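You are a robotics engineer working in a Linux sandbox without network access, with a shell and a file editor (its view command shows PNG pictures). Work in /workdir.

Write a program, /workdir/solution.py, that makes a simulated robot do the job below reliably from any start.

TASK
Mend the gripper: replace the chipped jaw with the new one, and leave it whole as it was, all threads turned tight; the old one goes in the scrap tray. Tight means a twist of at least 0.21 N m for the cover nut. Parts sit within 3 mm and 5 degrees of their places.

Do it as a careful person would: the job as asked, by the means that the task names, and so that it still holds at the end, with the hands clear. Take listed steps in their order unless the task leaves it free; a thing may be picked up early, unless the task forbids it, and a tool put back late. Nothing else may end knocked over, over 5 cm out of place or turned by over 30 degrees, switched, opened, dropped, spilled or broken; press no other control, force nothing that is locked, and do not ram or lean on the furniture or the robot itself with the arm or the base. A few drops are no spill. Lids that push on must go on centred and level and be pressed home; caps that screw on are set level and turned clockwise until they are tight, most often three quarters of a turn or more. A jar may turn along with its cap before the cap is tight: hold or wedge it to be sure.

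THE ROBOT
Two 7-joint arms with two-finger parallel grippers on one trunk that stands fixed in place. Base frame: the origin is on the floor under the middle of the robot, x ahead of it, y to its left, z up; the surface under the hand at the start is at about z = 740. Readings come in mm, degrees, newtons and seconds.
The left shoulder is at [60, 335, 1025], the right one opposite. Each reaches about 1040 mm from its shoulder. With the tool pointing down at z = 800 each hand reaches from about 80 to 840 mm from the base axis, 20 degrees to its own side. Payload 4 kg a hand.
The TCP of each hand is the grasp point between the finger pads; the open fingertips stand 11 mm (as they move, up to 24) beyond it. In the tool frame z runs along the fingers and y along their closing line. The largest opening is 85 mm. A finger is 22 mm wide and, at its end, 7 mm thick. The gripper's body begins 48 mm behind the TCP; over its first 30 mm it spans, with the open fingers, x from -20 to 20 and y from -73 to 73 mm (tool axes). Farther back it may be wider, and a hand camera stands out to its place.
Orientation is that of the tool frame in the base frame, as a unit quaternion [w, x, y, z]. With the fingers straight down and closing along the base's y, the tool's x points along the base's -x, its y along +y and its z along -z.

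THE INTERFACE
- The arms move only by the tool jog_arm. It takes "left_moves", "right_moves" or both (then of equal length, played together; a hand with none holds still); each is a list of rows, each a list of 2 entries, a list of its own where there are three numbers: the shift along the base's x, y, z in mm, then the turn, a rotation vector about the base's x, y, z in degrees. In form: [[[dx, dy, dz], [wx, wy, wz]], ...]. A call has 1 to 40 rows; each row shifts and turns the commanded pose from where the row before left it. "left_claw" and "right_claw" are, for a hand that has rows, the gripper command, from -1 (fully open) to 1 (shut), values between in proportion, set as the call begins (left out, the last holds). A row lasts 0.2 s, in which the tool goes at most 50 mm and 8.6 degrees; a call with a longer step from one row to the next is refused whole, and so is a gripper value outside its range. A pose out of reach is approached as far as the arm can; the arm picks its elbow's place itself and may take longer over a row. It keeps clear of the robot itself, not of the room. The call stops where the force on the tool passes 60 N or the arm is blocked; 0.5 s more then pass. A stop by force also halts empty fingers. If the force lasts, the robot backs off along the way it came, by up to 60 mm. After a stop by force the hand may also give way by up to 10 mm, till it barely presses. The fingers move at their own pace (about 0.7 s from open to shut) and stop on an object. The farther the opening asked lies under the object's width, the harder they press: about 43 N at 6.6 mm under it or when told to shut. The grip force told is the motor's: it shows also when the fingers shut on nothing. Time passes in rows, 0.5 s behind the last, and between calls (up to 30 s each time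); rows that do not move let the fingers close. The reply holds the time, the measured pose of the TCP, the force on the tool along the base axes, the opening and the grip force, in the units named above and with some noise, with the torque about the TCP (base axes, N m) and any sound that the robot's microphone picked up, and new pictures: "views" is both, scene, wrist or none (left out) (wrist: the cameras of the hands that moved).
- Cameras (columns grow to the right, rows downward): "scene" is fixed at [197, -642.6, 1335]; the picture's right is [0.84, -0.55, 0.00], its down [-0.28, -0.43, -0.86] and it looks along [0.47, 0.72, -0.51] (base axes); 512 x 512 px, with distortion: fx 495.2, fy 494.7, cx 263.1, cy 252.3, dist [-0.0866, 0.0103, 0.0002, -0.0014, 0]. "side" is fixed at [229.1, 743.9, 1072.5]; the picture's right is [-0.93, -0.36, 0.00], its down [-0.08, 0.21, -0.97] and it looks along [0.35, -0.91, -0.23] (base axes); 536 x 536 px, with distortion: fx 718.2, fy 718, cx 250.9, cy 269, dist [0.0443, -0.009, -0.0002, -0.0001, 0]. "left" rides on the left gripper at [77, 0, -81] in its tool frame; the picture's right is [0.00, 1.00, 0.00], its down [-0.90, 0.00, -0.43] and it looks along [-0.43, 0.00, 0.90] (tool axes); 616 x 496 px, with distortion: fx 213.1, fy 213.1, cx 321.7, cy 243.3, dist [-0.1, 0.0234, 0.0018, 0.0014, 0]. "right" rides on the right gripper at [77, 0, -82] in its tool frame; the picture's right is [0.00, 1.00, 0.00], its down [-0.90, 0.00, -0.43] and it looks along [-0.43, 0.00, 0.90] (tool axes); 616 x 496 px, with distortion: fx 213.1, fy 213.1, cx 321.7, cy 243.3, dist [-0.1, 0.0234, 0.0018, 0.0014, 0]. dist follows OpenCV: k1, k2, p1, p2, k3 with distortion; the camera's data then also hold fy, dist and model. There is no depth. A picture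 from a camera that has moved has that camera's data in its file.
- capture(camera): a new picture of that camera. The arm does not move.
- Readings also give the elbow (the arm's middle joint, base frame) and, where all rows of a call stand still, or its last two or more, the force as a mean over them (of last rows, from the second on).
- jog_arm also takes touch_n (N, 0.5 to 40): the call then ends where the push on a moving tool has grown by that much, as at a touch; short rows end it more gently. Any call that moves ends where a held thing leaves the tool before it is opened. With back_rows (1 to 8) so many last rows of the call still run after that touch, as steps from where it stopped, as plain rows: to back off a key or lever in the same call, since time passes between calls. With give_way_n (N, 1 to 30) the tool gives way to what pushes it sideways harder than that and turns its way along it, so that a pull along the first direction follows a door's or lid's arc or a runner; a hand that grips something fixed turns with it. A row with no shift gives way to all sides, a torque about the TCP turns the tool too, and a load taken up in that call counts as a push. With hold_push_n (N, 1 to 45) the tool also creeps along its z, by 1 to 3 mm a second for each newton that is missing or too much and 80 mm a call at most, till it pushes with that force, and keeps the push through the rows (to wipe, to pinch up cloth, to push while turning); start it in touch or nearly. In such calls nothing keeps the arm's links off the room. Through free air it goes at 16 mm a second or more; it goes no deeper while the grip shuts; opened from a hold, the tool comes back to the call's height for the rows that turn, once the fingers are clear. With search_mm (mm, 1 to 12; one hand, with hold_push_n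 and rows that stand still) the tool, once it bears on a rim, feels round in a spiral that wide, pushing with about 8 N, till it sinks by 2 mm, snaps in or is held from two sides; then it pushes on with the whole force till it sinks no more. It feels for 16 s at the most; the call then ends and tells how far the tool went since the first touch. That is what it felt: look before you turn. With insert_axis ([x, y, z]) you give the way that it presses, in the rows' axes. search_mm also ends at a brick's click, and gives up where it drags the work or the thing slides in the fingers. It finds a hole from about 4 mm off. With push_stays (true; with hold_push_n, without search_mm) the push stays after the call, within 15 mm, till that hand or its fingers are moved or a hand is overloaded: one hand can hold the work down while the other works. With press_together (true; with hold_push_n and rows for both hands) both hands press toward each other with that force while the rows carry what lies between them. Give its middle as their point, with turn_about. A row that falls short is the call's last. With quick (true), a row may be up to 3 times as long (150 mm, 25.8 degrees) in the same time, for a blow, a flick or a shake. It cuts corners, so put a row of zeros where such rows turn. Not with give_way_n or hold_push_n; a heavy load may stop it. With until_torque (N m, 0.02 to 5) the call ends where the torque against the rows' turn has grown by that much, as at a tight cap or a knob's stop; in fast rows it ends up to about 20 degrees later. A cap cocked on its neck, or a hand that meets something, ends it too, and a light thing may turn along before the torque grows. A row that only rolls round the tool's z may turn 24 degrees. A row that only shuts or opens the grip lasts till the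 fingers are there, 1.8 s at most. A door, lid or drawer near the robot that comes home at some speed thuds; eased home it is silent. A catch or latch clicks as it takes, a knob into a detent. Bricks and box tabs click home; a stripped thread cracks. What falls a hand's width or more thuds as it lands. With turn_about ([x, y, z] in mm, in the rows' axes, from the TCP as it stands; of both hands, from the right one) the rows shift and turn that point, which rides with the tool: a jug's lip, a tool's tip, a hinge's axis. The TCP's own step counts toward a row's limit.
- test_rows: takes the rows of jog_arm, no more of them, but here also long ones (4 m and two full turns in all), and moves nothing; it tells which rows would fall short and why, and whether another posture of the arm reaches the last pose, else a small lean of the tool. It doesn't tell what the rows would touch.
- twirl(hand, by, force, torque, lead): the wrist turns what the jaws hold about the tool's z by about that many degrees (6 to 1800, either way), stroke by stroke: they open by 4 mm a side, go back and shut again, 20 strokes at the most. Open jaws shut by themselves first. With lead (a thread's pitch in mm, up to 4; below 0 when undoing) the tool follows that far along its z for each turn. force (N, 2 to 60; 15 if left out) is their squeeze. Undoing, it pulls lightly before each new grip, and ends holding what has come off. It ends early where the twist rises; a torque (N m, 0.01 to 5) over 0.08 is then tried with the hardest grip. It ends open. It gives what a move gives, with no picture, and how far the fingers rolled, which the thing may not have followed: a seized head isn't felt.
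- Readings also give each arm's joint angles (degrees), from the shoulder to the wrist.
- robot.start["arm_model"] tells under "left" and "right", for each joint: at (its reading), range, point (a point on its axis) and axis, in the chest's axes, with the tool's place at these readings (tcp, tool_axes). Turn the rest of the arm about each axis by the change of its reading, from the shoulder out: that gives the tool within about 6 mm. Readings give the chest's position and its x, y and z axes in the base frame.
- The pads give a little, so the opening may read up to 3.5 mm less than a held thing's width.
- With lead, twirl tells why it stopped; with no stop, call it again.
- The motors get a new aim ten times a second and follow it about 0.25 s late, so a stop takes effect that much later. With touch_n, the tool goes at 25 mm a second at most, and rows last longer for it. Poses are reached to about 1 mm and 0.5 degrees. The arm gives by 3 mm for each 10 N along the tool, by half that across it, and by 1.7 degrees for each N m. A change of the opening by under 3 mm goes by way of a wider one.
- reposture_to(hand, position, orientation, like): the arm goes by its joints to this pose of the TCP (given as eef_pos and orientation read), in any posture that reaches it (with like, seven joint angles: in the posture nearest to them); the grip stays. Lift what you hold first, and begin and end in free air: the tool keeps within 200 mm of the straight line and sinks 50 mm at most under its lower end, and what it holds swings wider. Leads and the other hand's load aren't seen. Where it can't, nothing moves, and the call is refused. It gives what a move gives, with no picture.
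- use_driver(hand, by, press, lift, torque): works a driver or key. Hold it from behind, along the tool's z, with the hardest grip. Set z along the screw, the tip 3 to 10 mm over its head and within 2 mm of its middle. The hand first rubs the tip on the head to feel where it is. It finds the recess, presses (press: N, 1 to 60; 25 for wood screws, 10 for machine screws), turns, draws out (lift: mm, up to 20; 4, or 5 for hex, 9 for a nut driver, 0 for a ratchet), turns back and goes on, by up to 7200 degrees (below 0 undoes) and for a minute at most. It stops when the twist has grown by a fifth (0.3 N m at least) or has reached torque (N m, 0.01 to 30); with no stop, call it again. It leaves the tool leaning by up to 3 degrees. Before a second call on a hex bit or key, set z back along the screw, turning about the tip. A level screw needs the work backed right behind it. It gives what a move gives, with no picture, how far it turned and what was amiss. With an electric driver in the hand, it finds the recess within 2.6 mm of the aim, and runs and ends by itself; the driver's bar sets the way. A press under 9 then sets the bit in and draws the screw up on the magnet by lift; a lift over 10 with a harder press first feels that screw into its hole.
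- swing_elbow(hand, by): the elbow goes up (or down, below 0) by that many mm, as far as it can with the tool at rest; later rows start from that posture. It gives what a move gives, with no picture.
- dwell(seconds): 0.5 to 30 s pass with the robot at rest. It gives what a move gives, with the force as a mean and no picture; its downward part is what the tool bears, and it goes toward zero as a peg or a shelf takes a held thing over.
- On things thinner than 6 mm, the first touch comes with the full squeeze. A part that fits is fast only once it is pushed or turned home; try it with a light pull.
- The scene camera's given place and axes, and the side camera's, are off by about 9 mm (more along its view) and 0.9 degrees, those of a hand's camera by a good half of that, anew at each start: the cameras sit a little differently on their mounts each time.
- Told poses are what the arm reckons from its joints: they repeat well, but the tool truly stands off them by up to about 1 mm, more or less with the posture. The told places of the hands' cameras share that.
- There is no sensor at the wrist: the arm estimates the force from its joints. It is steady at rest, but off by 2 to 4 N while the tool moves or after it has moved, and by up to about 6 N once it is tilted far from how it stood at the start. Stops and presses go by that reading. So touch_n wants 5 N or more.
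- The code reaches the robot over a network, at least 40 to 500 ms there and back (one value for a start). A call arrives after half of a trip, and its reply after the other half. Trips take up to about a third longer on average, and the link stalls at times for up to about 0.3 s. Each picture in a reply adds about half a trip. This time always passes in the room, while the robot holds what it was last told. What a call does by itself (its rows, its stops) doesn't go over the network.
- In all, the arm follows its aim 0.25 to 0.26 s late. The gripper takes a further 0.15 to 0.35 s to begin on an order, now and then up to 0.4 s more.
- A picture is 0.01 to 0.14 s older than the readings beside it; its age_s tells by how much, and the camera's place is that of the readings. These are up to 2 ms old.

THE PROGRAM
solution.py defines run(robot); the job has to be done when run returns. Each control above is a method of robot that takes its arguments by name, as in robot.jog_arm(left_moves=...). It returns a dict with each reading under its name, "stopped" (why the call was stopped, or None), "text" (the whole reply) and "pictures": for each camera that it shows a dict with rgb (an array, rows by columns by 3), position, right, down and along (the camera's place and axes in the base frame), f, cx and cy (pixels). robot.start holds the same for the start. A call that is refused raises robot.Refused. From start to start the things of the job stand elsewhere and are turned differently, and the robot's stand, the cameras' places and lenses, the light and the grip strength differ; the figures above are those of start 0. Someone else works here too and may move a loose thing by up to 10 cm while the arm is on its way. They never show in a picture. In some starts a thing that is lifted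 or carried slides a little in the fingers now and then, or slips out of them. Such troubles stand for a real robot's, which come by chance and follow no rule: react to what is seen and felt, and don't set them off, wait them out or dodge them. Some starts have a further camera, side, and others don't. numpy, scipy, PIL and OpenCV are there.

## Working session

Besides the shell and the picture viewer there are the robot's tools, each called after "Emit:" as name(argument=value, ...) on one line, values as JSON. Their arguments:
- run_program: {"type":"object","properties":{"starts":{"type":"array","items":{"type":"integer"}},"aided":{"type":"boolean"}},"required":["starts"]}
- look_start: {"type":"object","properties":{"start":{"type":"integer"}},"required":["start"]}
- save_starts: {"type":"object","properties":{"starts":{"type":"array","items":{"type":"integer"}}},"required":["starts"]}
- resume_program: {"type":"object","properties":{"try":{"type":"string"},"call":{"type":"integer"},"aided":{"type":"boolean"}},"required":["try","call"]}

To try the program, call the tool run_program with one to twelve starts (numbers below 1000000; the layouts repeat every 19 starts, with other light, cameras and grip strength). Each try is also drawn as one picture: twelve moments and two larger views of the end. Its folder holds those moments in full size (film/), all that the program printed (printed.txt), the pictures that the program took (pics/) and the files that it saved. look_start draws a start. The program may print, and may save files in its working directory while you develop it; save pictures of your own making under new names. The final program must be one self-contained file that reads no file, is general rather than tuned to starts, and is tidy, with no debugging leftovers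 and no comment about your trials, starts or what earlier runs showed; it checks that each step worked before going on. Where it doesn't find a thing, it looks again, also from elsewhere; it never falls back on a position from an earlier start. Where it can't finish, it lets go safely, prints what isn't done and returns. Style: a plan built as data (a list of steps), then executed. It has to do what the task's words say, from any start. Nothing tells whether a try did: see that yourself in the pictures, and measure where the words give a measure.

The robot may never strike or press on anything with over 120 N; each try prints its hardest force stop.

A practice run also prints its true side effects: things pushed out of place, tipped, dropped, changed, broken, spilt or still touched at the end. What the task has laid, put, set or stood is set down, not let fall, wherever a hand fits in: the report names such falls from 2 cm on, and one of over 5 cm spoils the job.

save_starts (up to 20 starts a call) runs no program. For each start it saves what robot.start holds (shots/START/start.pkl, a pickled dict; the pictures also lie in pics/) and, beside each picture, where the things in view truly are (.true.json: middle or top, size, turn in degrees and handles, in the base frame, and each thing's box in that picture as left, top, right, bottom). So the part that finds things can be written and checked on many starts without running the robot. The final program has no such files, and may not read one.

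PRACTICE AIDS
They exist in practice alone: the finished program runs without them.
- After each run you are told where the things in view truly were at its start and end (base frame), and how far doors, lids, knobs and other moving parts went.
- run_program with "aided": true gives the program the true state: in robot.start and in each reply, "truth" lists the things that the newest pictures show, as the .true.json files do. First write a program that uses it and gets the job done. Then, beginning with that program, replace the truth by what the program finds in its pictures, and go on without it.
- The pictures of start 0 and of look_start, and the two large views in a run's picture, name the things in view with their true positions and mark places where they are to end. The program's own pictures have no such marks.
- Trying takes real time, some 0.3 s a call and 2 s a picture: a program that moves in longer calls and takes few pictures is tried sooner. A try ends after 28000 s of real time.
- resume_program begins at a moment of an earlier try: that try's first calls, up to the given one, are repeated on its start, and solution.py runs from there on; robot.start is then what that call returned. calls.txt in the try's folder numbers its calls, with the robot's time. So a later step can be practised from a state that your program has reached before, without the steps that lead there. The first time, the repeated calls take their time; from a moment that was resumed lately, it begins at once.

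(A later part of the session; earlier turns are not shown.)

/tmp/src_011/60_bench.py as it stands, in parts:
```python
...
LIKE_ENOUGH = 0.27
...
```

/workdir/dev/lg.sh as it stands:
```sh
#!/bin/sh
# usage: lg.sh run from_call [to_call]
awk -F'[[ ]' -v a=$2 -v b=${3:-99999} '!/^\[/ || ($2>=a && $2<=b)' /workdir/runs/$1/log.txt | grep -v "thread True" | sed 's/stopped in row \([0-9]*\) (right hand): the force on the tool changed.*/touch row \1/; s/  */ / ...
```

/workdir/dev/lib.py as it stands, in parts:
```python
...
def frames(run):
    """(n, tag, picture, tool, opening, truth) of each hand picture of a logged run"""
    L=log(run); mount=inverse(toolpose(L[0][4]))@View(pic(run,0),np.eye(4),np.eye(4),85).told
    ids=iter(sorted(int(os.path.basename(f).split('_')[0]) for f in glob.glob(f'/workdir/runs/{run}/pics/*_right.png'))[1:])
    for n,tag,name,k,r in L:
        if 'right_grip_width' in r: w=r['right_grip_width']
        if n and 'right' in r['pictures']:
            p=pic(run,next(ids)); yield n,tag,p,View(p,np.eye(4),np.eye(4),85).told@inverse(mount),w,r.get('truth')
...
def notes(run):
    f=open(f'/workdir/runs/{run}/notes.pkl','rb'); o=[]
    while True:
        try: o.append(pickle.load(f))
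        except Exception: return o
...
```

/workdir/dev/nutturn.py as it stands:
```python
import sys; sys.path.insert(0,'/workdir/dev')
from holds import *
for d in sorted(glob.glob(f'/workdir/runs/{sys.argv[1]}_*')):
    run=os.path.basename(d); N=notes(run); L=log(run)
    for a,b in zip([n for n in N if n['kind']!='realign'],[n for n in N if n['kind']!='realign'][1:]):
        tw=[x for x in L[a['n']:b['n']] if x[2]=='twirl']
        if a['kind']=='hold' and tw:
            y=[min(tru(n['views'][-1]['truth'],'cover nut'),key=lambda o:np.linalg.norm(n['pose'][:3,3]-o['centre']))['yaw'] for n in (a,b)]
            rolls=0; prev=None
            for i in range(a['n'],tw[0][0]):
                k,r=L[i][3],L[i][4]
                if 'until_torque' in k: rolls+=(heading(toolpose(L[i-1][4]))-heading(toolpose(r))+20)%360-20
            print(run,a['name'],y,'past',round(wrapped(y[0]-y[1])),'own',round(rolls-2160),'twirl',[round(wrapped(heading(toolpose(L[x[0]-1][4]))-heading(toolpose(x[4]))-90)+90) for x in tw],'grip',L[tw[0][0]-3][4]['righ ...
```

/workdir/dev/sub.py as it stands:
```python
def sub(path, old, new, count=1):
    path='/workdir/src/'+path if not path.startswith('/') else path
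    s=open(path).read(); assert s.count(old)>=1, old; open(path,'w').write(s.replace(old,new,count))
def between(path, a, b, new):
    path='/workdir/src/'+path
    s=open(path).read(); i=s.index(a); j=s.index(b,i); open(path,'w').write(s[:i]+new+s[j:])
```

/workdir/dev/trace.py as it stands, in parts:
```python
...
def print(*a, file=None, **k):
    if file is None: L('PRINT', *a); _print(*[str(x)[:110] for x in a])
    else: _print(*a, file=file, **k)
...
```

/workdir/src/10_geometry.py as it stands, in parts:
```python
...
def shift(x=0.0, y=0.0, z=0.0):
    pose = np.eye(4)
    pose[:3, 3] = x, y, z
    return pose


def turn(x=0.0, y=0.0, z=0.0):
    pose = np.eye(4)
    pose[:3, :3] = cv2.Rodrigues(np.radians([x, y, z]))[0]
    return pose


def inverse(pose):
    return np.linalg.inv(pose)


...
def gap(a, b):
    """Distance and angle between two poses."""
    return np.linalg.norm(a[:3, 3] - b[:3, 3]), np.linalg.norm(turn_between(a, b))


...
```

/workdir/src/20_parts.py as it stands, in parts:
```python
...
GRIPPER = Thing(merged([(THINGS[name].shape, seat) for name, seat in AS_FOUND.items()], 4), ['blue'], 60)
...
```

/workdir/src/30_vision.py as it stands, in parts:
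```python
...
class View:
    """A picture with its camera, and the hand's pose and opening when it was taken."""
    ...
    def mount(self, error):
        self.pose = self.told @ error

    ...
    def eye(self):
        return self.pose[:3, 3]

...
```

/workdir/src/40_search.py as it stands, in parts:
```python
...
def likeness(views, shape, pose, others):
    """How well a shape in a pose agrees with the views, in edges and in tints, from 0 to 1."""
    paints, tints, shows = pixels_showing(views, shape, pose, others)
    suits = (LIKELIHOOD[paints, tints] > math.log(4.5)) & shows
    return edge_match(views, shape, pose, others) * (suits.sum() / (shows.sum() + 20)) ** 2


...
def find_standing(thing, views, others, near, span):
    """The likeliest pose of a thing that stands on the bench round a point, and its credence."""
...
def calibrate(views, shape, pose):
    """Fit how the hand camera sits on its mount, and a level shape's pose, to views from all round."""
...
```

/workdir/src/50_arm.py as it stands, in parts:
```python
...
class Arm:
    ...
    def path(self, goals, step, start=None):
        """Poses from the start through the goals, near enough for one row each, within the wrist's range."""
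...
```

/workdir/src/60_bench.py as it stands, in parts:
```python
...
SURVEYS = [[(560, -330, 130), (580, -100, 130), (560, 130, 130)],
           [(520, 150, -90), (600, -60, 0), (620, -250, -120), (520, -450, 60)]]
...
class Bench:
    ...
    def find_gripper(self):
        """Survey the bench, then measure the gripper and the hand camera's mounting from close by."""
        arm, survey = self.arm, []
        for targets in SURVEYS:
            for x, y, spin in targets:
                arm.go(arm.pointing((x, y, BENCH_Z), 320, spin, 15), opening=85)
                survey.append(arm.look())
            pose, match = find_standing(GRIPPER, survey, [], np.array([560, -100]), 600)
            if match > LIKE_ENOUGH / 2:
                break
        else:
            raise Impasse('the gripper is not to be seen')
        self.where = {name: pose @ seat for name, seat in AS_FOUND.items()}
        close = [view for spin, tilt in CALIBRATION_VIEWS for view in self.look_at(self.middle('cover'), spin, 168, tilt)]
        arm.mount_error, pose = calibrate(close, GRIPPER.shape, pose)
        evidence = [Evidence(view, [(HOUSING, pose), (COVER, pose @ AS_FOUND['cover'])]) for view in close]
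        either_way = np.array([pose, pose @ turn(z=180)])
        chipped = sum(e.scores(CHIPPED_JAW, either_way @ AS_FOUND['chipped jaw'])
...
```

Emit:
run_program(starts=[18,19,20,23,24,25,26,27,29,31,34,36], aided=true)

```text
start 18: the program ran to its end; ended at 1191 s after 497 calls; force stops 0; side effects: none; picture: runs/017_start18/film.png
truly, at the start (base frame, mm): gripper jaw middle [590.0, -65.0, 829.0], turned 90.0 degrees; new jaw middle [426.0, -308.0, 777.0], turned -110.0 degrees; gripper cover middle [590.0, -100.0, 824.0], turned -90.0 degrees; cover nut middle [546.0, -100.0, 830.0], turned -90.0 degrees; cover nut middle [634.0, -100.0, 830.0], turned -90.0 degrees; chipped jaw middle [590.0, -135.0, 829.0], turned -90.0 degrees; scrap top [610.0, 200.0, 744.0], turned -90.0 degrees; scrap tray middle [610.0, 200.0, 757.0], turned -90.0 degrees
truly, at the end (base frame, mm): gripper jaw middle [590.0, -65.0, 829.0], turned 90.0 degrees; new jaw middle [590.0, -135.0, 829.0], turned -90.0 degrees; drive wedge middle [590.0, -100.0, 802.0], turned -90.0 degrees; gripper cover middle [590.0, -100.0, 824.0], turned -90.0 degrees; cover nut middle [546.0, -100.0, 830.0], turned -100.0 degrees; cover nut middle [634.0, -100.0, 830.0], turned -103.0 degrees; chipped jaw middle [600.0, 177.0, 781.0], turned -120.0 degrees; scrap top [610.0, 200.0, 744.0], turned -90.0 degrees
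The gripper is mended.

start 19: the program ran to its end; ended at 1254 s after 536 calls; force stops 0; side effects: none; picture: runs/017_start19/film.png
truly, at the start (base frame, mm): gripper jaw middle [590.0, -65.0, 829.0], turned 90.0 degrees; new jaw middle [728.0, -86.0, 777.0], turned 87.0 degrees; drive wedge middle [590.0, -100.0, 802.0], turned -90.0 degrees; gripper cover middle [590.0, -100.0, 824.0], turned -90.0 degrees; cover nut middle [546.0, -100.0, 830.0], turned -90.0 degrees; cover nut middle [634.0, -100.0, 830.0], turned -90.0 degrees; chipped jaw middle [590.0, -135.0, 829.0], turned -90.0 degrees; scrap top [610.0, 200.0, 744.0], turned -90.0 degrees; scrap tray middle [610.0, 200.0, 757.0], turned -90.0 degrees
truly, at the end (base frame, mm): gripper jaw middle [590.0, -65.0, 829.0], turned 90.0 degrees; new jaw middle [590.0, -135.0, 829.0], turned -90.0 degrees; drive wedge middle [590.0, -100.0, 802.0], turned -90.0 degrees; gripper cover middle [590.0, -100.0, 824.0], turned -90.0 degrees; cover nut middle [546.0, -100.0, 830.0], turned -99.0 degrees; cover nut middle [634.0, -100.0, 830.0], turned -118.0 degrees; chipped jaw middle [599.0, 175.0, 781.0], turned -119.0 degrees; scrap top [610.0, 200.0, 744.0], turned -90.0 degrees
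Setback: the gripper could not be measured.
The gripper is mended.

start 20: the program ran to its end; ended at 1345 s after 574 calls; force stops 0; side effects: none; picture: runs/017_start20/film.png
truly, at the start (base frame, mm): gripper jaw middle [590.0, -65.0, 829.0], turned 90.0 degrees; new jaw middle [468.0, -182.0, 777.0], turned 83.0 degrees; drive wedge middle [590.0, -100.0, 802.0], turned -90.0 degrees; gripper cover middle [590.0, -100.0, 824.0], turned -90.0 degrees; cover nut middle [546.0, -100.0, 830.0], turned -90.0 degrees; cover nut middle [634.0, -100.0, 830.0], turned -90.0 degrees; chipped jaw middle [590.0, -135.0, 829.0], turned -90.0 degrees; scrap top [610.0, 200.0, 744.0], turned -90.0 degrees; scrap tray middle [610.0, 200.0, 757.0], turned -90.0 degrees
truly, at the end (base frame, mm): gripper jaw middle [590.0, -65.0, 829.0], turned 90.0 degrees; new jaw middle [590.0, -135.0, 829.0], turned -90.0 degrees; drive wedge middle [590.0, -100.0, 802.0], turned -91.0 degrees; gripper cover middle [590.0, -99.0, 824.0], turned -90.0 degrees; cover nut middle [546.0, -100.0, 830.0], turned -97.0 degrees; cover nut middle [634.0, -100.0, 830.0], turned -168.0 degrees; chipped jaw middle [598.0, 176.0, 781.0], turned -119.0 degrees; scrap top [610.0, 200.0, 744.0], turned -90.0 degrees
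Setback: the wedge slipped out of the fingers.
Setback: the arm stopped on its way (stopped in row 8 (right hand): the held thing left the tool; the commande
The gripper is mended.

start 23: the program ran to its end; ended at 1193 s after 500 calls; force stops 0; side effects: none; picture: runs/017_start23/film.png
truly, at the start (base frame, mm): gripper jaw middle [590.0, -15.0, 829.0], turned 90.0 degrees; new jaw middle [550.0, -406.0, 777.0], turned 89.0 degrees; gripper cover middle [590.0, -50.0, 824.0], turned -90.0 degrees; cover nut middle [546.0, -50.0, 830.0], turned -90.0 degrees; cover nut middle [634.0, -50.0, 830.0], turned -90.0 degrees; chipped jaw middle [590.0, -85.0, 829.0], turned -90.0 degrees; scrap top [610.0, 250.0, 744.0], turned -90.0 degrees; scrap tray middle [610.0, 250.0, 757.0], turned -90.0 degrees
truly, at the end (base frame, mm): gripper jaw middle [590.0, -15.0, 829.0], turned 90.0 degrees; new jaw middle [590.0, -85.0, 829.0], turned -90.0 degrees; drive wedge middle [590.0, -50.0, 802.0], turned -90.0 degrees; gripper cover middle [590.0, -50.0, 824.0], turned -90.0 degrees; cover nut middle [546.0, -50.0, 830.0], turned -101.0 degrees; cover nut middle [634.0, -50.0, 830.0], turned -102.0 degrees; chipped jaw middle [598.0, 225.0, 781.0], turned -120.0 degrees; scrap top [610.0, 250.0, 744.0], turned -90.0 degrees
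The gripper is mended.

start 24: the program ran to its end; ended at 1220 s after 505 calls; force stops 0; side effects: none; picture: runs/017_start24/film.png
truly, at the start (base frame, mm): gripper jaw middle [690.0, -165.0, 829.0], turned 90.0 degrees; new jaw middle [585.0, -99.0, 777.0], turned 7.0 degrees; drive wedge middle [690.0, -200.0, 802.0], turned -90.0 degrees; gripper cover middle [690.0, -200.0, 824.0], turned -90.0 degrees; cover nut middle [646.0, -200.0, 830.0], turned -90.0 degrees; cover nut middle [734.0, -200.0, 830.0], turned -90.0 degrees; chipped jaw middle [690.0, -235.0, 829.0], turned -90.0 degrees; scrap top [710.0, 100.0, 744.0], turned -90.0 degrees; scrap tray middle [710.0, 100.0, 757.0], turned -90.0 degrees
truly, at the end (base frame, mm): gripper jaw middle [690.0, -165.0, 829.0], turned 90.0 degrees; new jaw middle [690.0, -236.0, 829.0], turned -91.0 degrees; drive wedge middle [690.0, -200.0, 802.0], turned -90.0 degrees; gripper cover middle [689.0, -200.0, 824.0], turned -90.0 degrees; cover nut middle [646.0, -200.0, 830.0], turned -108.0 degrees; cover nut middle [734.0, -200.0, 830.0], turned -122.0 degrees; chipped jaw middle [711.0, 102.0, 781.0], turned -151.0 degrees; scrap top [710.0, 100.0, 744.0], turned -90.0 degrees
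The gripper is mended.

start 25: the program ran to its end; ended at 1246 s after 524 calls; force stops 0; side effects: none; picture: runs/017_start25/film.png
truly, at the start (base frame, mm): gripper jaw middle [640.0, -15.0, 829.0], turned 90.0 degrees; new jaw middle [535.0, -290.0, 777.0], turned 98.0 degrees; gripper cover middle [640.0, -50.0, 824.0], turned -90.0 degrees; cover nut middle [596.0, -50.0, 830.0], turned -90.0 degrees; cover nut middle [684.0, -50.0, 830.0], turned -90.0 degrees; chipped jaw middle [640.0, -85.0, 829.0], turned -90.0 degrees; scrap top [660.0, 250.0, 744.0], turned -90.0 degrees; scrap tray middle [660.0, 250.0, 757.0], turned -90.0 degrees
truly, at the end (base frame, mm): gripper jaw middle [640.0, -15.0, 829.0], turned 90.0 degrees; new jaw middle [640.0, -85.0, 829.0], turned -90.0 degrees; drive wedge middle [640.0, -50.0, 802.0], turned -90.0 degrees; gripper cover middle [639.0, -50.0, 824.0], turned -90.0 degrees; cover nut middle [596.0, -50.0, 830.0], turned -111.0 degrees; cover nut middle [684.0, -50.0, 830.0], turned -89.0 degrees; chipped jaw middle [648.0, 250.0, 781.0], turned -120.0 degrees; scrap top [660.0, 250.0, 744.0], turned -90.0 degrees
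Setback: the fingers did not get hold of the second nut.
The gripper is mended.

start 26: the program ran to its end; ended at 1262 s after 540 calls; force stops 0; side effects: none; picture: runs/017_start26/film.png
truly, at the start (base frame, mm): gripper jaw middle [590.0, -165.0, 829.0], turned 90.0 degrees; new jaw middle [378.0, -314.0, 777.0], turned 108.0 degrees; gripper cover middle [590.0, -200.0, 824.0], turned -90.0 degrees; cover nut middle [546.0, -200.0, 830.0], turned -90.0 degrees; cover nut middle [634.0, -200.0, 830.0], turned -90.0 degrees; chipped jaw middle [590.0, -235.0, 829.0], turned -90.0 degrees; scrap top [610.0, 100.0, 744.0], turned -90.0 degrees; scrap tray middle [610.0, 100.0, 757.0], turned -90.0 degrees
truly, at the end (base frame, mm): gripper jaw middle [590.0, -165.0, 829.0], turned 90.0 degrees; new jaw middle [590.0, -235.0, 829.0], turned -90.0 degrees; drive wedge middle [590.0, -200.0, 802.0], turned -90.0 degrees; gripper cover middle [590.0, -200.0, 824.0], turned -90.0 degrees; cover nut middle [546.0, -200.0, 830.0], turned -83.0 degrees; cover nut middle [634.0, -200.0, 830.0], turned -115.0 degrees; chipped jaw middle [597.0, 97.0, 781.0], turned -90.0 degrees; scrap top [610.0, 100.0, 744.0], turned -90.0 degrees
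Setback: the arm stopped on its way (stopped in row 9 (right hand): the held thing left the tool; the commande
Setback: the cover is no longer where it was.
Setback: the cover slipped out of the fingers.
The gripper is mended.

start 27: the program ran to its end; ended at 1229 s after 522 calls; force stops 0; side effects: none; picture: runs/017_start27/film.png
truly, at the start (base frame, mm): gripper jaw middle [590.0, -15.0, 829.0], turned 90.0 degrees; new jaw middle [410.0, -67.0, 777.0], turned -50.0 degrees; drive wedge middle [590.0, -50.0, 802.0], turned -90.0 degrees; gripper cover middle [590.0, -50.0, 824.0], turned -90.0 degrees; cover nut middle [546.0, -50.0, 830.0], turned -90.0 degrees; cover nut middle [634.0, -50.0, 830.0], turned -90.0 degrees; chipped jaw middle [590.0, -85.0, 829.0], turned -90.0 degrees; scrap top [610.0, 250.0, 744.0], turned -90.0 degrees; scrap tray middle [610.0, 250.0, 757.0], turned -90.0 degrees; leaflet middle [857.0, -180.0, 873.0], turned -82.0 degrees
truly, at the end (base frame, mm): gripper jaw middle [590.0, -15.0, 829.0], turned 90.0 degrees; new jaw middle [590.0, -85.0, 829.0], turned -90.0 degrees; drive wedge middle [590.0, -50.0, 802.0], turned -90.0 degrees; gripper cover middle [589.0, -50.0, 824.0], turned -90.0 degrees; cover nut middle [546.0, -50.0, 830.0], turned -113.0 degrees; cover nut middle [634.0, -50.0, 830.0], turned -104.0 degrees; chipped jaw middle [598.0, 226.0, 781.0], turned -120.0 degrees; scrap top [610.0, 250.0, 744.0], turned -90.0 degrees
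Setback: the cover is no longer where it was.
The gripper is mended.

start 29: the program ran to its end; ended at 1210 s after 523 calls; force stops 0; side effects: none; picture: runs/017_start29/film.png
truly, at the start (base frame, mm): gripper jaw middle [590.0, -65.0, 829.0], turned 90.0 degrees; new jaw middle [595.0, -343.0, 777.0], turned 87.0 degrees; drive wedge middle [590.0, -100.0, 802.0], turned -90.0 degrees; gripper cover middle [590.0, -100.0, 824.0], turned -90.0 degrees; cover nut middle [546.0, -100.0, 830.0], turned -90.0 degrees; cover nut middle [634.0, -100.0, 830.0], turned -90.0 degrees; chipped jaw middle [590.0, -135.0, 829.0], turned -90.0 degrees; scrap top [610.0, 200.0, 744.0], turned -90.0 degrees; scrap tray middle [610.0, 200.0, 757.0], turned -90.0 degrees; leaflet middle [829.0, -61.0, 873.0], turned -84.0 degrees
truly, at the end (base frame, mm): gripper jaw middle [590.0, -65.0, 829.0], turned 90.0 degrees; new jaw middle [590.0, -135.0, 829.0], turned -90.0 degrees; drive wedge middle [590.0, -100.0, 802.0], turned -90.0 degrees; gripper cover middle [590.0, -99.0, 824.0], turned -90.0 degrees; cover nut middle [546.0, -100.0, 830.0], turned 8.0 degrees; cover nut middle [634.0, -100.0, 830.0], turned -109.0 degrees; chipped jaw middle [597.0, 176.0, 781.0], turned -120.0 degrees; scrap top [610.0, 200.0, 744.0], turned -90.0 degrees
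Setback: the arm stopped on its way (stopped in row 16 (right hand): the held thing left the tool; the command
The gripper is mended.

start 31: the program ran to its end; ended at 1316 s after 497 calls; force stops 0; side effects: none; picture: runs/017_start31/film.png
truly, at the start (base frame, mm): gripper jaw middle [590.0, -65.0, 829.0], turned 90.0 degrees; new jaw middle [725.0, -26.0, 777.0], turned 96.0 degrees; gripper cover middle [590.0, -100.0, 824.0], turned -90.0 degrees; cover nut middle [546.0, -100.0, 830.0], turned -90.0 degrees; cover nut middle [634.0, -100.0, 830.0], turned -90.0 degrees; chipped jaw middle [590.0, -135.0, 829.0], turned -90.0 degrees; scrap top [610.0, 200.0, 744.0], turned -90.0 degrees; scrap tray middle [610.0, 200.0, 757.0], turned -90.0 degrees
truly, at the end (base frame, mm): gripper jaw middle [590.0, -65.0, 829.0], turned 90.0 degrees; new jaw middle [590.0, -135.0, 829.0], turned -90.0 degrees; drive wedge middle [590.0, -100.0, 802.0], turned -90.0 degrees; gripper cover middle [590.0, -100.0, 824.0], turned -90.0 degrees; cover nut middle [546.0, -100.0, 830.0], turned -85.0 degrees; cover nut middle [634.0, -100.0, 830.0], turned -97.0 degrees; chipped jaw middle [598.0, 176.0, 781.0], turned -119.0 degrees; scrap top [610.0, 200.0, 744.0], turned -90.0 degrees
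The gripper is mended.

start 34: the program ran to its end; ended at 1196 s after 503 calls; force stops 0; side effects: none; picture: runs/017_start34/film.png
truly, at the start (base frame, mm): gripper jaw middle [640.0, -15.0, 829.0], turned 90.0 degrees; new jaw middle [643.0, -282.0, 777.0], turned -57.0 degrees; gripper cover middle [640.0, -50.0, 824.0], turned -90.0 degrees; cover nut middle [596.0, -50.0, 830.0], turned -90.0 degrees; cover nut middle [684.0, -50.0, 830.0], turned -90.0 degrees; chipped jaw middle [640.0, -85.0, 829.0], turned -90.0 degrees; scrap top [660.0, 250.0, 744.0], turned -90.0 degrees; scrap tray middle [660.0, 250.0, 757.0], turned -90.0 degrees
truly, at the end (base frame, mm): gripper jaw middle [640.0, -15.0, 829.0], turned 90.0 degrees; new jaw middle [640.0, -85.0, 829.0], turned -90.0 degrees; drive wedge middle [640.0, -50.0, 802.0], turned -89.0 degrees; gripper cover middle [639.0, -50.0, 824.0], turned -90.0 degrees; cover nut middle [596.0, -50.0, 830.0], turned -104.0 degrees; cover nut middle [684.0, -50.0, 830.0], turned -111.0 degrees; chipped jaw middle [649.0, 251.0, 781.0], turned -120.0 degrees; scrap top [660.0, 250.0, 744.0], turned -90.0 degrees
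The gripper is mended.

start 36: the program ran to its end; ended at 1296 s after 534 calls; force stops 0; side effects: none; picture: runs/017_start36/film.png
truly, at the start (base frame, mm): gripper jaw middle [590.0, -15.0, 829.0], turned 90.0 degrees; new jaw middle [546.0, 93.0, 777.0], turned 50.0 degrees; gripper cover middle [590.0, -50.0, 824.0], turned -90.0 degrees; cover nut middle [546.0, -50.0, 830.0], turned -90.0 degrees; cover nut middle [634.0, -50.0, 830.0], turned -90.0 degrees; chipped jaw middle [590.0, -85.0, 829.0], turned -90.0 degrees; scrap top [610.0, 250.0, 744.0], turned -90.0 degrees; scrap tray middle [610.0, 250.0, 757.0], turned -90.0 degrees; leaflet middle [864.0, -93.0, 873.0], turned -106.0 degrees
truly, at the end (base frame, mm): gripper jaw middle [590.0, -15.0, 829.0], turned 90.0 degrees; new jaw middle [590.0, -84.0, 829.0], turned -90.0 degrees; drive wedge middle [590.0, -50.0, 802.0], turned 90.0 degrees; gripper cover middle [590.0, -50.0, 824.0], turned -90.0 degrees; cover nut middle [546.0, -50.0, 830.0], turned -104.0 degrees; cover nut middle [634.0, -50.0, 830.0], turned -104.0 degrees; chipped jaw middle [599.0, 226.0, 781.0], turned -120.0 degrees; scrap top [610.0, 250.0, 744.0], turned -90.0 degrees
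Setback: the wedge slipped out of the fingers.
The gripper is mended.
```

```bash
cd /workdir; cp -r src dev/src_017; python dev/nutturn.py 017 | cut -c1-90; dev/lg.sh 017_start19 0 42 | cut -c1-150; for d in runs/017_*; do r=$(basename $d); echo == $r; dev/lg.sh $r 24 | grep -E "search_mm|LOWERED.*False|SEARCH|credence|reach|PRINT Set|thud|crack" | cut -c1-150; done
```

```text
017_start18 second nut [-67.0, -103.0] past 36 own 53 twirl [4] grip 0.0 [None]
017_start18 first nut [-64.0, -100.0] past 36 own 31 twirl [40] grip 0.0 [None]
017_start19 second nut [-78.0, -118.0] past 40 own 73 twirl [20] grip 0.0 [None]
017_start19 first nut [-62.0, -99.0] past 37 own 29 twirl [4] grip 0.1 [None]
017_start20 second nut [-129.0, -168.0] past 39 own 49 twirl [8] grip 0.1 [None]
017_start20 first nut [-62.0, -97.0] past 35 own 27 twirl [37] grip 0.0 [None]
017_start23 second nut [-69.0, -102.0] past 33 own 31 twirl [38] grip 0.1 [None]
017_start23 first nut [-63.0, -101.0] past 38 own 56 twirl [93, 3] grip 0.0 [None, None]
017_start24 second nut [-85.0, -122.0] past 37 own 40 twirl [22] grip 0.0 [None]
017_start24 first nut [-73.0, -108.0] past 35 own 64 twirl [8] grip 0.1 [None]
017_start25 second nut [-56.0, -89.0] past 33 own 47 twirl [26] grip 0.1 [None]
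017_start25 first nut [-78.0, -111.0] past 33 own 60 twirl [12] grip 0.1 [None]
017_start26 second nut [-79.0, -115.0] past 36 own 40 twirl [15] grip 0.0 [None]
017_start26 first nut [-50.0, -83.0] past 33 own 28 twirl [19] grip 0.1 [None]
017_start27 second nut [-66.0, -104.0] past 38 own 54 twirl [6] grip 0.0 [None]
017_start27 first nut [-74.0, -113.0] past 39 own 66 twirl [16] grip 0.1 [None]
017_start29 second nut [-72.0, -109.0] past 37 own 61 twirl [10] grip 0.0 [None]
017_start29 first nut [45.0, 8.0] past 37 own 29 twirl [40] grip 0.2 [None]
017_start31 second nut [-65.0, -97.0] past 32 own 36 twirl [5] grip 0.0 [None]
017_start31 first nut [-47.0, -85.0] past 38 own 35 twirl [24] grip 0.0 [None]
017_start34 second nut [-78.0, -111.0] past 33 own 56 twirl [12] grip 0.1 [None]
017_start34 first nut [-65.0, -104.0] past 39 own 45 twirl [44] grip 0.1 [None]
017_start36 second nut [-66.0, -104.0] past 38 own 60 twirl [6] grip 0.0 [None]
017_start36 first nut [-65.0, -104.0] past 39 own 59 twirl [10] grip 0.1 [None]
[7] likeness 0.25 [1, 2, 3] [600.8 -96.6 735.3] h90.3 l0.0
[7] credence 0.25 [1, 2, 3] [600.8 -96.6 735.3] h90.3 l0.0
[7] likeness 0.07 [1, 2, 3] [ 874.6 -236.3 738.7] h-81.2 l0.0
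[7] credence 0.07 [1, 2, 3] [ 874.6 -236.3 738.7] h-81.2 l0.0
[7] likeness 0.09 [1, 2, 3] [ 974.4 -758.8 741.3] h93.6 l0.0
[7] credence 0.09 [1, 2, 3] [ 974.4 -758.8 741.3] h93.6 l0.0
[19] likeness 0.25 [4, 5, 6, 7, 8, 9] [590.8 -98.7 740.7] h-90.6 l0.0
[19] PRINT Setback: the gripper could not be measured.
[26] likeness 0.51 [10, 11, 12] [ 589.8 -100.1 736. ] h90.0 l0.0
[38] likeness 0.62 [13, 14, 15, 16, 17, 18] [ 590.2 -100.7 739.1] h-89.9 l0.0
[38] likeness 0.58 [10, 11, 12] [ 886.8 -131.1 739.7] h177.0 l0.0
[38] likeness 0.45 [10, 11, 12] [609.4 199.6 740.2] h89.7 l0.0
[38] likeness 0.53 [10, 11, 12] [726.3 -86.2 739.8] h87.3 l0.0
[38] mount [ -4. 0.3 -12.4] h0.0 l0.6 {'housing': '[ 590.2 -100.7 739.1] h-89.9 l0.0', 'leaflet': '[ 886.8 -131.1 739.1] h177.0 l0.0', 'tray': '[609.4
[42] likeness 0.49 [19, 20] [ 546.5 -100.6 819.1] h-90.2 l0.0
[42] LOCATED first nut [ 546.5 -100.6 819.1] h-89.9 l0.0 ERR [ 0.5 -0.6 -0.9] yaw 0.1 tilt 0
== 017_start18
== 017_start19
[299] jog_arm ['hold_push_n', 'search_mm', 'insert_axis'] [588.0, -137.7, 849.9] F [0.9, -0.7, 7.8] T [-0.01, 0.37, -0.09] w 20.1 | None []
== 017_start20
[217] jog_arm [] [509.6, 60.0, 948.4] F [-0.8, -0.6, -1.6] T [0.28, -0.19, 0.21] w 0.0 | None thud []
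[217] PRINT Setback: the wedge slipped out of the fingers.
[382] jog_arm [] [633.4, -98.3, 918.4] F [-1.2, -1.1, -2.2] T [0.22, -0.29, 0.03] w 0.0 | the held thing left the tool; the commanded pose is now the 
[382] PRINT Setback: the arm stopped on its way (the held thing left the tool; the commanded pose is now the measured one).
[387] credence 0.00 [88, 89] [654.5 -98.5 835.1] h81.2 l90.0
[387] SEARCH second nut [ 601.6 -168.7 894.2]
== 017_start23
== 017_start24
[281] jog_arm ['hold_push_n', 'search_mm', 'insert_axis'] [690.4, -247.0, 850.1] F [-3.3, 1.0, -1.4] T [-0.12, -0.37, 0.04] w 20.0 | it sank and bears
[328] jog_arm ['hold_push_n', 'search_mm', 'insert_axis'] [690.5, -199.0, 844.7] F [-2.5, 0.0, -2.1] T [-0.02, -0.27, 0.14] w 26.0 | it sank and bears
== 017_start25
[346] PRINT Setback: the fingers did not get hold of the second nut.
[351] credence 0.00 [78, 79] [683.4 -27. 843.6] h-153.4 l90.0
[351] SEARCH second nut [ 659.4 -210.5 749.7]
== 017_start26
[215] PRINT Setback: the arm stopped on its way (the held thing left the tool; the commanded pose is now the measured one).
[327] PRINT Setback: the cover is no longer where it was.
[332] credence 0.07 [71, 72] [ 385.8 -142.3 739.7] h-131.3 l0.0
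[332] SEARCH cover [ 350.4 -180.2 751.7]
[350] PRINT Setback: the cover slipped out of the fingers.
== 017_start27
[315] PRINT Setback: the cover is no longer where it was.
[320] credence 0.11 [68, 69] [ 436.8 -169.6 739.8] h-94.2 l0.0
[320] SEARCH cover [ 450.3 -230.7 751.8]
== 017_start29
[90] jog_arm [] [468.6, -38.8, 871.0] F [-0.2, 0.1, 0.5] T [0.06, 0.06, 0.01] w 0.0 | the held thing left the tool; the commanded pose is now the meas
[90] PRINT Setback: the arm stopped on its way (the held thing left the tool; the commanded pose is now the measured one).
[95] credence 0.00 [14, 15] [516.8 -93.4 747.4] h11.0 l59.1
[95] SEARCH first nut [506.9 -68.9 851.1]
== 017_start31
== 017_start34
[326] jog_arm ['hold_push_n', 'search_mm', 'insert_axis'] [639.8, -49.8, 843.4] F [0.3, -1.2, -1.1] T [0.22, 0.0, 0.1] w 25.9 | it sank and bears agai
== 017_start36
[217] jog_arm [] [470.5, -190.2, 947.6] F [0.2, -0.5, 0.3] T [0.09, 0.16, 0.05] w 0.0 | None thud []
[217] PRINT Setback: the wedge slipped out of the fingers.
[222] credence 0.02 [35, 36] [591.5 -50.3 773.1] h-89.0 l0.0
[222] SEARCH wedge [ 530.4 -119.8 911.3]
[234] credence 0.39 [40, 41, 42] [ 393. -284. 750.6] h-99.3 l90.0
```

```bash
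cd /workdir && dev/lg.sh 017_start19 283 306 | grep -v likeness | cut -c1-170; dev/lg.sh 017_start24 265 288 | grep -v likeness | cut -c1-170;  dev/lg.sh 017_start24 320 335 | grep -v likeness | cut -c1-170; dev/lg.sh 017_start25 340 364 | cut -c1-150; python dev/holds.py 017 | cut -c1-220
```

```text
[285] LOCATED new jaw [728.2 -87. 739.1] h87.1 l0.0 ERR [ 0.2 -0.9 -0.9] yaw 0.1 tilt 0
[286] WAY new jaw seat grip [ 9. 0. 58.6] h180.0 l164.0 20 goal [ 590.2 -135.1 791.1] h-89.9 l0.0 [(16, -114), (16, 70)]
[293] hold was [24.9 0. 53.4] h180.0 l164.0 ERR [-0.2 -0.3 -0.8] yaw 0.2 tilt 0 w 20.1
[293] hold now [24.9 0. 53.4] h180.0 l164.0 ERR [-0.2 -0.3 -0.8] yaw 0.2 tilt 0
[296] hold was [24.9 0. 53.4] h180.0 l164.0 ERR [-0.2 -0.1 -0.6] yaw 0.1 tilt 1 w 20.1
[296] hold now [24.9 0. 53.4] h180.0 l164.0 ERR [-0.2 -0.1 -0.6] yaw 0.1 tilt 1
[296] realign housing [ 590.2 -100.9 739.1] h-89.8 l0.0
[298] jog_arm ['touch_n'] [590.9, -144.9, 868.0] F [-1.4, -0.2, -0.9] T [0.13, 0.12, 0.0] w 20.1 | touch row 6
[299] jog_arm ['hold_push_n', 'search_mm', 'insert_axis'] [588.0, -137.7, 849.9] F [0.9, -0.7, 7.8] T [-0.01, 0.37, -0.09] w 20.1 | None []
[299] LOWERED new jaw True [-0. 6.8 0.7]
[305] LOCATED new jaw [ 590.3 -128.4 791.1] h-88.9 l0.0 ERR [ 0.3 -0.5 -0.9] yaw 0.1 tilt 0
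[306] WAY new jaw seat grip [12. 0. 59.1] h180.0 l180.0 20 goal [ 590.3 -135.3 791.1] h-89.8 l0.0 [(0, 71), (0, 71)]
[267] LOCATED new jaw [585.7 -98.1 738.7] h6.9 l0.0 ERR [ 0.8 0.9 -1.3] yaw -0.1 tilt 0
[268] WAY new jaw seat grip [12. -0. 59.1] h-0.0 l180.0 20 goal [ 690.4 -235.2 790.7] h-90.7 l0.0 [(0, -17), (0, -99)]
[275] hold was [-12.2 0. 59.3] h-0.0 l180.0 ERR [-0.7 0.6 -1.8] yaw 1.0 tilt 0 w 20.0
[275] hold now [-12.2 0. 59.3] h-0.0 l180.0 ERR [-0.7 0.6 -1.8] yaw 1.0 tilt 0
[278] hold was [-12.2 0. 59.3] h-0.0 l180.0 ERR [ 0.5 -0. -1.5] yaw 0.1 tilt 0 w 20.0
[278] hold now [-12.2 0. 59.3] h-0.0 l180.0 ERR [ 0.5 -0. -1.5] yaw 0.1 tilt 0
[278] realign housing [ 691.6 -200. 738.7] h-90.5 l0.0
[280] jog_arm ['touch_n'] [691.0, -247.0, 869.4] F [-3.5, 2.2, -0.7] T [-0.23, -0.37, 0.02] w 20.0 | touch row 6
[281] jog_arm ['hold_push_n', 'search_mm', 'insert_axis'] [690.4, -247.0, 850.1] F [-3.3, 1.0, -1.4] T [-0.12, -0.37, 0.04] w 20.0 | it sank and bears again, or is held f
[281] LOWERED new jaw True [-1. -0.7 0. ]
[287] LOCATED new jaw [ 690.8 -235.2 790.7] h-90.7 l0.0 ERR [ 0.8 0.7 -1.3] yaw 0.3 tilt 0
[322] hold was [-0.5 -0. 33.9] h157.5 l180.0 ERR [-1.1 -0.2 -1.4] yaw -0.4 tilt 0 w 26.0
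[322] hold now [-0.5 -0. 33.9] h157.5 l180.0 ERR [-1.1 -0.2 -1.4] yaw -0.4 tilt 0
[325] hold was [-0.5 -0. 33.9] h157.5 l180.0 ERR [ 0.1 0.2 -1.3] yaw 0.1 tilt 0 w 26.0
[325] hold now [-0.5 -0. 33.9] h157.5 l180.0 ERR [ 0.1 0.2 -1.3] yaw 0.1 tilt 0
[325] realign housing [ 690.9 -199.3 738.7] h-90.5 l0.0
[327] jog_arm ['touch_n'] [690.8, -199.0, 858.9] F [-3.1, 0.4, -3.2] T [-0.13, -0.35, 0.07] w 26.0 | touch row 22
[328] jog_arm ['hold_push_n', 'search_mm', 'insert_axis'] [690.5, -199.0, 844.7] F [-2.5, 0.0, -2.1] T [-0.02, -0.27, 0.14] w 26.0 | it sank and bears again, or is held f
[328] LOWERED cover True [-0.4 -0.1 0.1]
[334] LOCATED cover [ 691.6 -199.5 810.7] h-90.5 l0.0 ERR [ 0.6 0.5 -1.3] yaw -0.5 tilt 0
[341] likeness 0.59 [75, 76] [ 659.2 -210.5 739.7] h-84.4 l0.0
[341] LOCATED second nut [ 659.2 -210.5 739.7] h-90.3 l0.0 ERR [-0.8 -0.5 -0.3] yaw -35.3 tilt 0
[342] WAY second nut seat grip [-0. 0. 34.1] h120.0 l180.0 29 goal [683. -50.4 825.7] h-90.3 l0.0 [(0, 18), (0, 5)]
[344] likeness 0.62 [77] [ 659.4 -210.5 739.7] h-90.3 l0.0
[346] PRINT Setback: the fingers did not get hold of the second nut.
[351] likeness 0.00 [78, 79] [683.4 -27. 843.6] h-153.4 l90.0
[351] credence 0.00 [78, 79] [683.4 -27. 843.6] h-153.4 l90.0
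[351] SEARCH second nut [ 659.4 -210.5 749.7]
[363] likeness 0.58 [83, 84, 85] [ 660.9 -295.2 739.7] h-67.5 l0.0
[363] LOCATED second nut [ 660.9 -295.2 739.7] h-90.3 l0.0 ERR [-0.1 -0.2 -0.3] yaw -34.3 tilt 0
[364] WAY second nut seat grip [ 0. 0. 34.1] h90.0 l180.0 29 goal [683. -50.4 825.7] h-90.3 l0.0 [(0, -4), (0, -25)]
('hold', 'chipped jaw') 24 median abs [0.17 0.59 0.65 0.15 0.3 ] 90% [0.51 1.1  1.87 0.34 0.65]
    bad 0 []
('hold', 'cover nut') 100 median abs [ 0.52  0.37  0.71  0.29 25.45] 90% [ 1.2   0.99  2.26  1.83 40.2 ]
    bad 7 [('23', 170, [-0.5, -0.1, 1.3, -5.7]), ('23', 173, [-0.7, 0.1, 0.7, -5.8]), ('24', 93, [-2.8, 1.3, -5.5, -0.8]), ('26', 90, [1.1, -2.1, -4.0, -1.4]), ('26', 93, [-2.0, -1.5, -3.8, -0.9]), ('27', 170, [0.3, -0.6
('hold', 'drive wedge') 52 median abs [0.36 0.48 0.5  0.16 0.41] 90% [0.77 1.4  1.44 0.84 0.84]
    bad 0 []
('hold', 'gripper cover') 48 median abs [0.27 0.35 0.54 0.16 0.34] 90% [0.83 0.75 1.41 0.28 0.53]
    bad 0 []
('hold', 'new jaw') 26 median abs [0.43 0.38 0.56 0.17 0.33] 90% [0.71 0.75 1.49 0.31 0.44]
    bad 0 []
('locate', 'chipped jaw') 36 median abs [0.27 0.37 0.47 0.   0.45] 90% [0.81 0.87 1.3  0.   0.74]
    bad 0 []
('locate', 'cover nut') 100 median abs [ 0.26  0.35  0.43  0.   16.27] 90% [ 0.99  0.78  1.27  0.   38.53]
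    bad 0 []
('locate', 'drive wedge') 52 median abs [0.29 0.41 0.38 0.   0.33] 90% [0.97 0.74 1.27 0.   0.73]
    bad 0 []
('locate', 'gripper cover') 51 median abs [0.34 0.31 0.38 0.   0.37] 90% [0.69 0.73 1.27 0.   0.57]
    bad 0 []
('locate', 'gripper jaw') 12 median abs [0.23 0.22 0.41 0.   0.19] 90% [0.67 0.75 1.23 0.   0.44]
    bad 0 []
('locate', 'new jaw') 25 median abs [0.35 0.34 0.43 0.   0.27] 90% [0.83 0.9  1.27 0.   0.76]
    bad 0 []
('locate', 'scrap tray') 36 median abs [0.39 0.59 0.3  0.   0.17] 90% [1.25 1.6  0.85 0.   0.48]
    bad 0 []
```

```bash
cd /workdir && grep -h "\[4, 5, 6, 7, 8, 9\]" runs/01[1237]_*/log.txt | awk '{print $5}' | sort | tr '\n' ' '; cat > dev/t_calib.py <<'E'
import sys; sys.path.insert(0,'/workdir/dev')
from t_plan import *
def one(run):
    F=list(itertools.islice(frames(run),9)); n=notes(run)[0]; o=[]
    for k in range(2):
        V=[View(p,np.eye(4),T,w) for _,_,p,T,w,t in F]
        pose,m=find_standing(GRIPPER,V[:3],[],np.array([560,-100]),600); r=[round(m,2)]
        for j in range(2):
            E,pose=calibrate(V[3:],GRIPPER.shape,pose)
            r+=[round(likeness(V[3:],GRIPPER.shape,pose,[]),2),round(gap(E,n['mount'])[0],1)]
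        o.append([float(x) for x in r])
    return run,n['mount'][:3,3].round(1),round(gap(n['mount'],np.eye(4))[1],1),o
if __name__=='__main__':
    runs=[os.path.basename(d) for r in sys.argv[1:] for d in sorted(glob.glob(f'/workdir/runs/{r}_*'))]
    for o in Pool(2).map(one,runs,1): print(*o)
E
time python dev/t_calib.py 017 011
```

```text
0.25 0.52 0.53 0.54 0.55 0.56 0.56 0.56 0.57 0.58 0.58 0.59 0.59 0.59 0.59 0.59 0.59 0.59 0.59 0.60 0.60 0.60 0.60 0.61 0.61 0.62 0.62 0.62 0.62 0.62 0.62 017_start18 [-3.8 -4.3  6.6] 0.3 [[0.44, 0.59, 0.0, 0.59, 0.0], [0.44, 0.59, 0.0, 0.59, 0.0]]
017_start19 [ -4.    0.3 -12.4] 0.6 [[0.25, 0.22, 4.7, 0.54, 0.3], [0.25, 0.54, 0.3, 0.54, 0.3]]
017_start20 [  0.6   2.3 -11.7] 0.4 [[0.22, 0.5, 0.0, 0.5, 0.0], [0.24, 0.5, 0.0, 0.5, 0.0]]
017_start23 [ 1.4 -2.7 -3. ] 0.4 [[0.51, 0.59, 0.0, 0.59, 0.0], [0.48, 0.52, 0.2, 0.52, 0.2]]
017_start24 [ 2.9  6.  -3.6] 0.8 [[0.32, 0.49, 0.1, 0.49, 0.1], [0.33, 0.55, 0.0, 0.55, 0.0]]
017_start25 [ 2.8 -1.8 -4.3] 0.7 [[0.3, 0.57, 0.1, 0.57, 0.1], [0.3, 0.5, 0.0, 0.5, 0.0]]
017_start26 [-0.2  0.2  3. ] 0.2 [[0.44, 0.59, 0.0, 0.59, 0.0], [0.44, 0.59, 0.0, 0.59, 0.0]]
017_start27 [ 5.1  5.2 -0. ] 0.6 [[0.4, 0.54, 0.0, 0.54, 0.0], [0.4, 0.54, 0.0, 0.54, 0.0]]
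017_start29 [ 0.2 -4.8  4.7] 1.0 [[0.27, 0.54, 0.0, 0.54, 0.0], [0.27, 0.54, 0.0, 0.54, 0.0]]
017_start31 [ 1.1  1.8 -6.5] 0.2 [[0.47, 0.52, 0.0, 0.52, 0.0], [0.45, 0.52, 0.0, 0.52, 0.0]]
017_start34 [1.3 1.2 2.7] 1.0 [[0.29, 0.51, 0.0, 0.51, 0.0], [0.28, 0.51, 0.0, 0.51, 0.0]]
017_start36 [ 3.3 -1.6 -1. ] 0.2 [[0.35, 0.46, 0.0, 0.46, 0.0], [0.36, 0.46, 0.0, 0.46, 0.0]]
011_start0 [-0.2  0.7 -1.9] 0.4 [[0.49, 0.58, 0.1, 0.58, 0.1], [0.49, 0.58, 0.1, 0.58, 0.1]]
011_start10 [-2.4 -6.3 -0.3] 0.5 [[0.41, 0.6, 0.1, 0.6, 0.1], [0.41, 0.6, 0.1, 0.6, 0.1]]
011_start11 [-2.6  3.9 10.5] 0.5 [[0.33, 0.61, 0.2, 0.61, 0.1], [0.33, 0.61, 0.1, 0.61, 0.1]]
011_start13 [-0.8  0.1 -4.3] 0.5 [[0.46, 0.48, 0.2, 0.48, 0.2], [0.46, 0.48, 0.2, 0.48, 0.2]]
011_start14 [ -2.5   5.3 -13.6] 1.0 [[0.17, 0.52, 0.3, 0.52, 0.2], [0.18, 0.52, 0.3, 0.52, 0.2]]
011_start15 [1.4 1.8 0.4] 0.9 [[0.5, 0.54, 0.0, 0.54, 0.0], [0.5, 0.54, 0.0, 0.54, 0.0]]
011_start16 [-2.2 -6.6  4.6] 1.2 [[0.38, 0.51, 0.1, 0.51, 0.1], [0.38, 0.51, 0.1, 0.51, 0.1]]
011_start2 [3.2 0.3 8.7] 0.3 [[0.43, 0.59, 0.1, 0.59, 0.1], [0.39, 0.59, 0.1, 0.59, 0.1]]
011_start3 [ 4.6 -2.  -1.2] 0.5 [[0.3, 0.46, 0.2, 0.46, 0.2], [0.3, 0.46, 0.2, 0.46, 0.2]]
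011_start4 [ 6.5 -2.3  3.1] 0.2 [[0.37, 0.5, 0.1, 0.5, 0.1], [0.4, 0.58, 0.1, 0.58, 0.1]]
011_start6 [ 3.3 10.7 -2. ] 0.6 [[0.33, 0.55, 0.1, 0.55, 0.1], [0.36, 0.55, 0.1, 0.55, 0.1]]
011_start9 [ 9.3 -0.4 -0.8] 0.4 [[0.34, 0.58, 0.1, 0.58, 0.1], [0.34, 0.58, 0.1, 0.58, 0.1]]
real	7m38.234s
user	14m42.876s
sys	0m17.466s
```

```bash
cd /workdir && cat > dev/t_calib2.py <<'E'
import sys; sys.path.insert(0,'/workdir/dev')
from t_plan import *
def one(a):
    i,run=a; F=list(itertools.islice(frames(run),9)); n=notes(run)[0]; rng=np.random.default_rng(i)
    S=shift(*rng.normal(size=2)*7,20*(-1)**i)@turn(*rng.normal(size=3)*.6)
    V=[View(p,np.eye(4),T,w) for _,_,p,T,w,t in F]
    for v in V: v.told=v.told@n['mount']@inverse(S); v.mount(np.eye(4))
    pose,m=find_standing(GRIPPER,V[:3],[],np.array([560,-100]),600); r=[round(m,2),round(gap(pose,n['where']['housing'])[0])]
    for j in range(2 if r[1]<60 else 0):
        E,pose=calibrate(V[3:],GRIPPER.shape,pose)
        r+=[round(likeness(V[3:],GRIPPER.shape,pose,[]),2),round(gap(E,S)[0],1)]
    return run,S[:3,3].round(),[float(x) for x in r]
if __name__=='__main__':
    runs=[os.path.basename(d) for r in sys.argv[1:] for d in sorted(glob.glob(f'/workdir/runs/{r}_*'))]
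    for o in Pool(2).map(one,list(enumerate(runs)),1): print(*o)
E
time python dev/t_calib2.py 017 013
```

```text
017_start18 [ 1. -1. 20.] [0.18, 6.0, 0.59, 0.0, 0.59, 0.0]
017_start19 [  2.   6. -20.] [0.13, 8.0, 0.22, 3.9, 0.54, 0.3]
017_start20 [ 1. -4. 20.] [0.22, 7.0, 0.5, 0.0, 0.5, 0.0]
017_start23 [ 14. -18. -20.] [0.15, 29.0, 0.24, 3.6, 0.52, 0.2]
017_start24 [-5. -1. 20.] [0.19, 12.0, 0.55, 0.0, 0.55, 0.0]
017_start25 [ -6.  -9. -20.] [0.14, 15.0, 0.17, 6.8, 0.5, 0.0]
017_start26 [ 7. 12. 20.] [0.21, 29.0, 0.59, 0.2, 0.59, 0.0]
017_start27 [  0.   2. -20.] [0.16, 6.0, 0.22, 5.7, 0.62, 0.1]
017_start29 [-12.  -9.  20.] [0.13, 12.0, 0.54, 0.0, 0.54, 0.0]
017_start31 [ -6.   2. -20.] [0.14, 8.0, 0.15, 7.7, 0.52, 0.0]
017_start34 [-8. -5. 20.] [0.15, 4.0, 0.58, 0.3, 0.58, 0.2]
017_start36 [  0.  10. -20.] [0.1, 4.0, 0.1, 10.7, 0.46, 0.0]
013_start1 [-0.  7. 20.] [0.22, 12.0, 0.62, 0.0, 0.62, 0.0]
013_start12 [ 13. -22. -20.] [0.13, 34.0, 0.09, 15.1, 0.5, 0.2]
013_start7 [ 5. -7. 20.] [0.26, 5.0, 0.6, 0.0, 0.6, 0.0]
013_start8 [-10.  -7. -20.] [0.17, 21.0, 0.49, 0.0, 0.49, 0.0]
real	3m3.286s
user	5m45.956s
sys	0m10.781s
```

```bash
cd /workdir && python - <<'E'
import sys; sys.path.insert(0,'dev')
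from sub import *
sub('60_bench.py',"        for targets in SURVEYS:\n","        for targets, enough in zip(SURVEYS, (LIKE_ENOUGH / 2, LIKE_ENOUGH / 4)):\n")
sub('60_bench.py',"            if match > LIKE_ENOUGH / 2:\n                break","            if match > enough:\n                break")
E
cat > dev/odd.sh <<'E'
#!/bin/sh
# what was unusual in each try of a batch
cd /workdir; for d in runs/$1_*; do r=$(basename $d); echo == $r; dev/lg.sh $r 18 | grep -E "search_mm|LOWERED.*False|SEARCH|credence|reach|PRINT Set|crack|LOCATED.*tilt [1-9]" | sed "s/jog_arm .*insert_axis'\]/search/; s/ T \[[^]]*\]//" | cut -c1-120 | head -${2:-14}; done
python dev/nutturn.py $1 | grep -o "past [-0-9]*" | cut -c6- | sort -n | tr '\n' ' '
E
chmod +x dev/odd.sh; dev/build.sh dev/trace.py
```

```text
1689 solution.py
```

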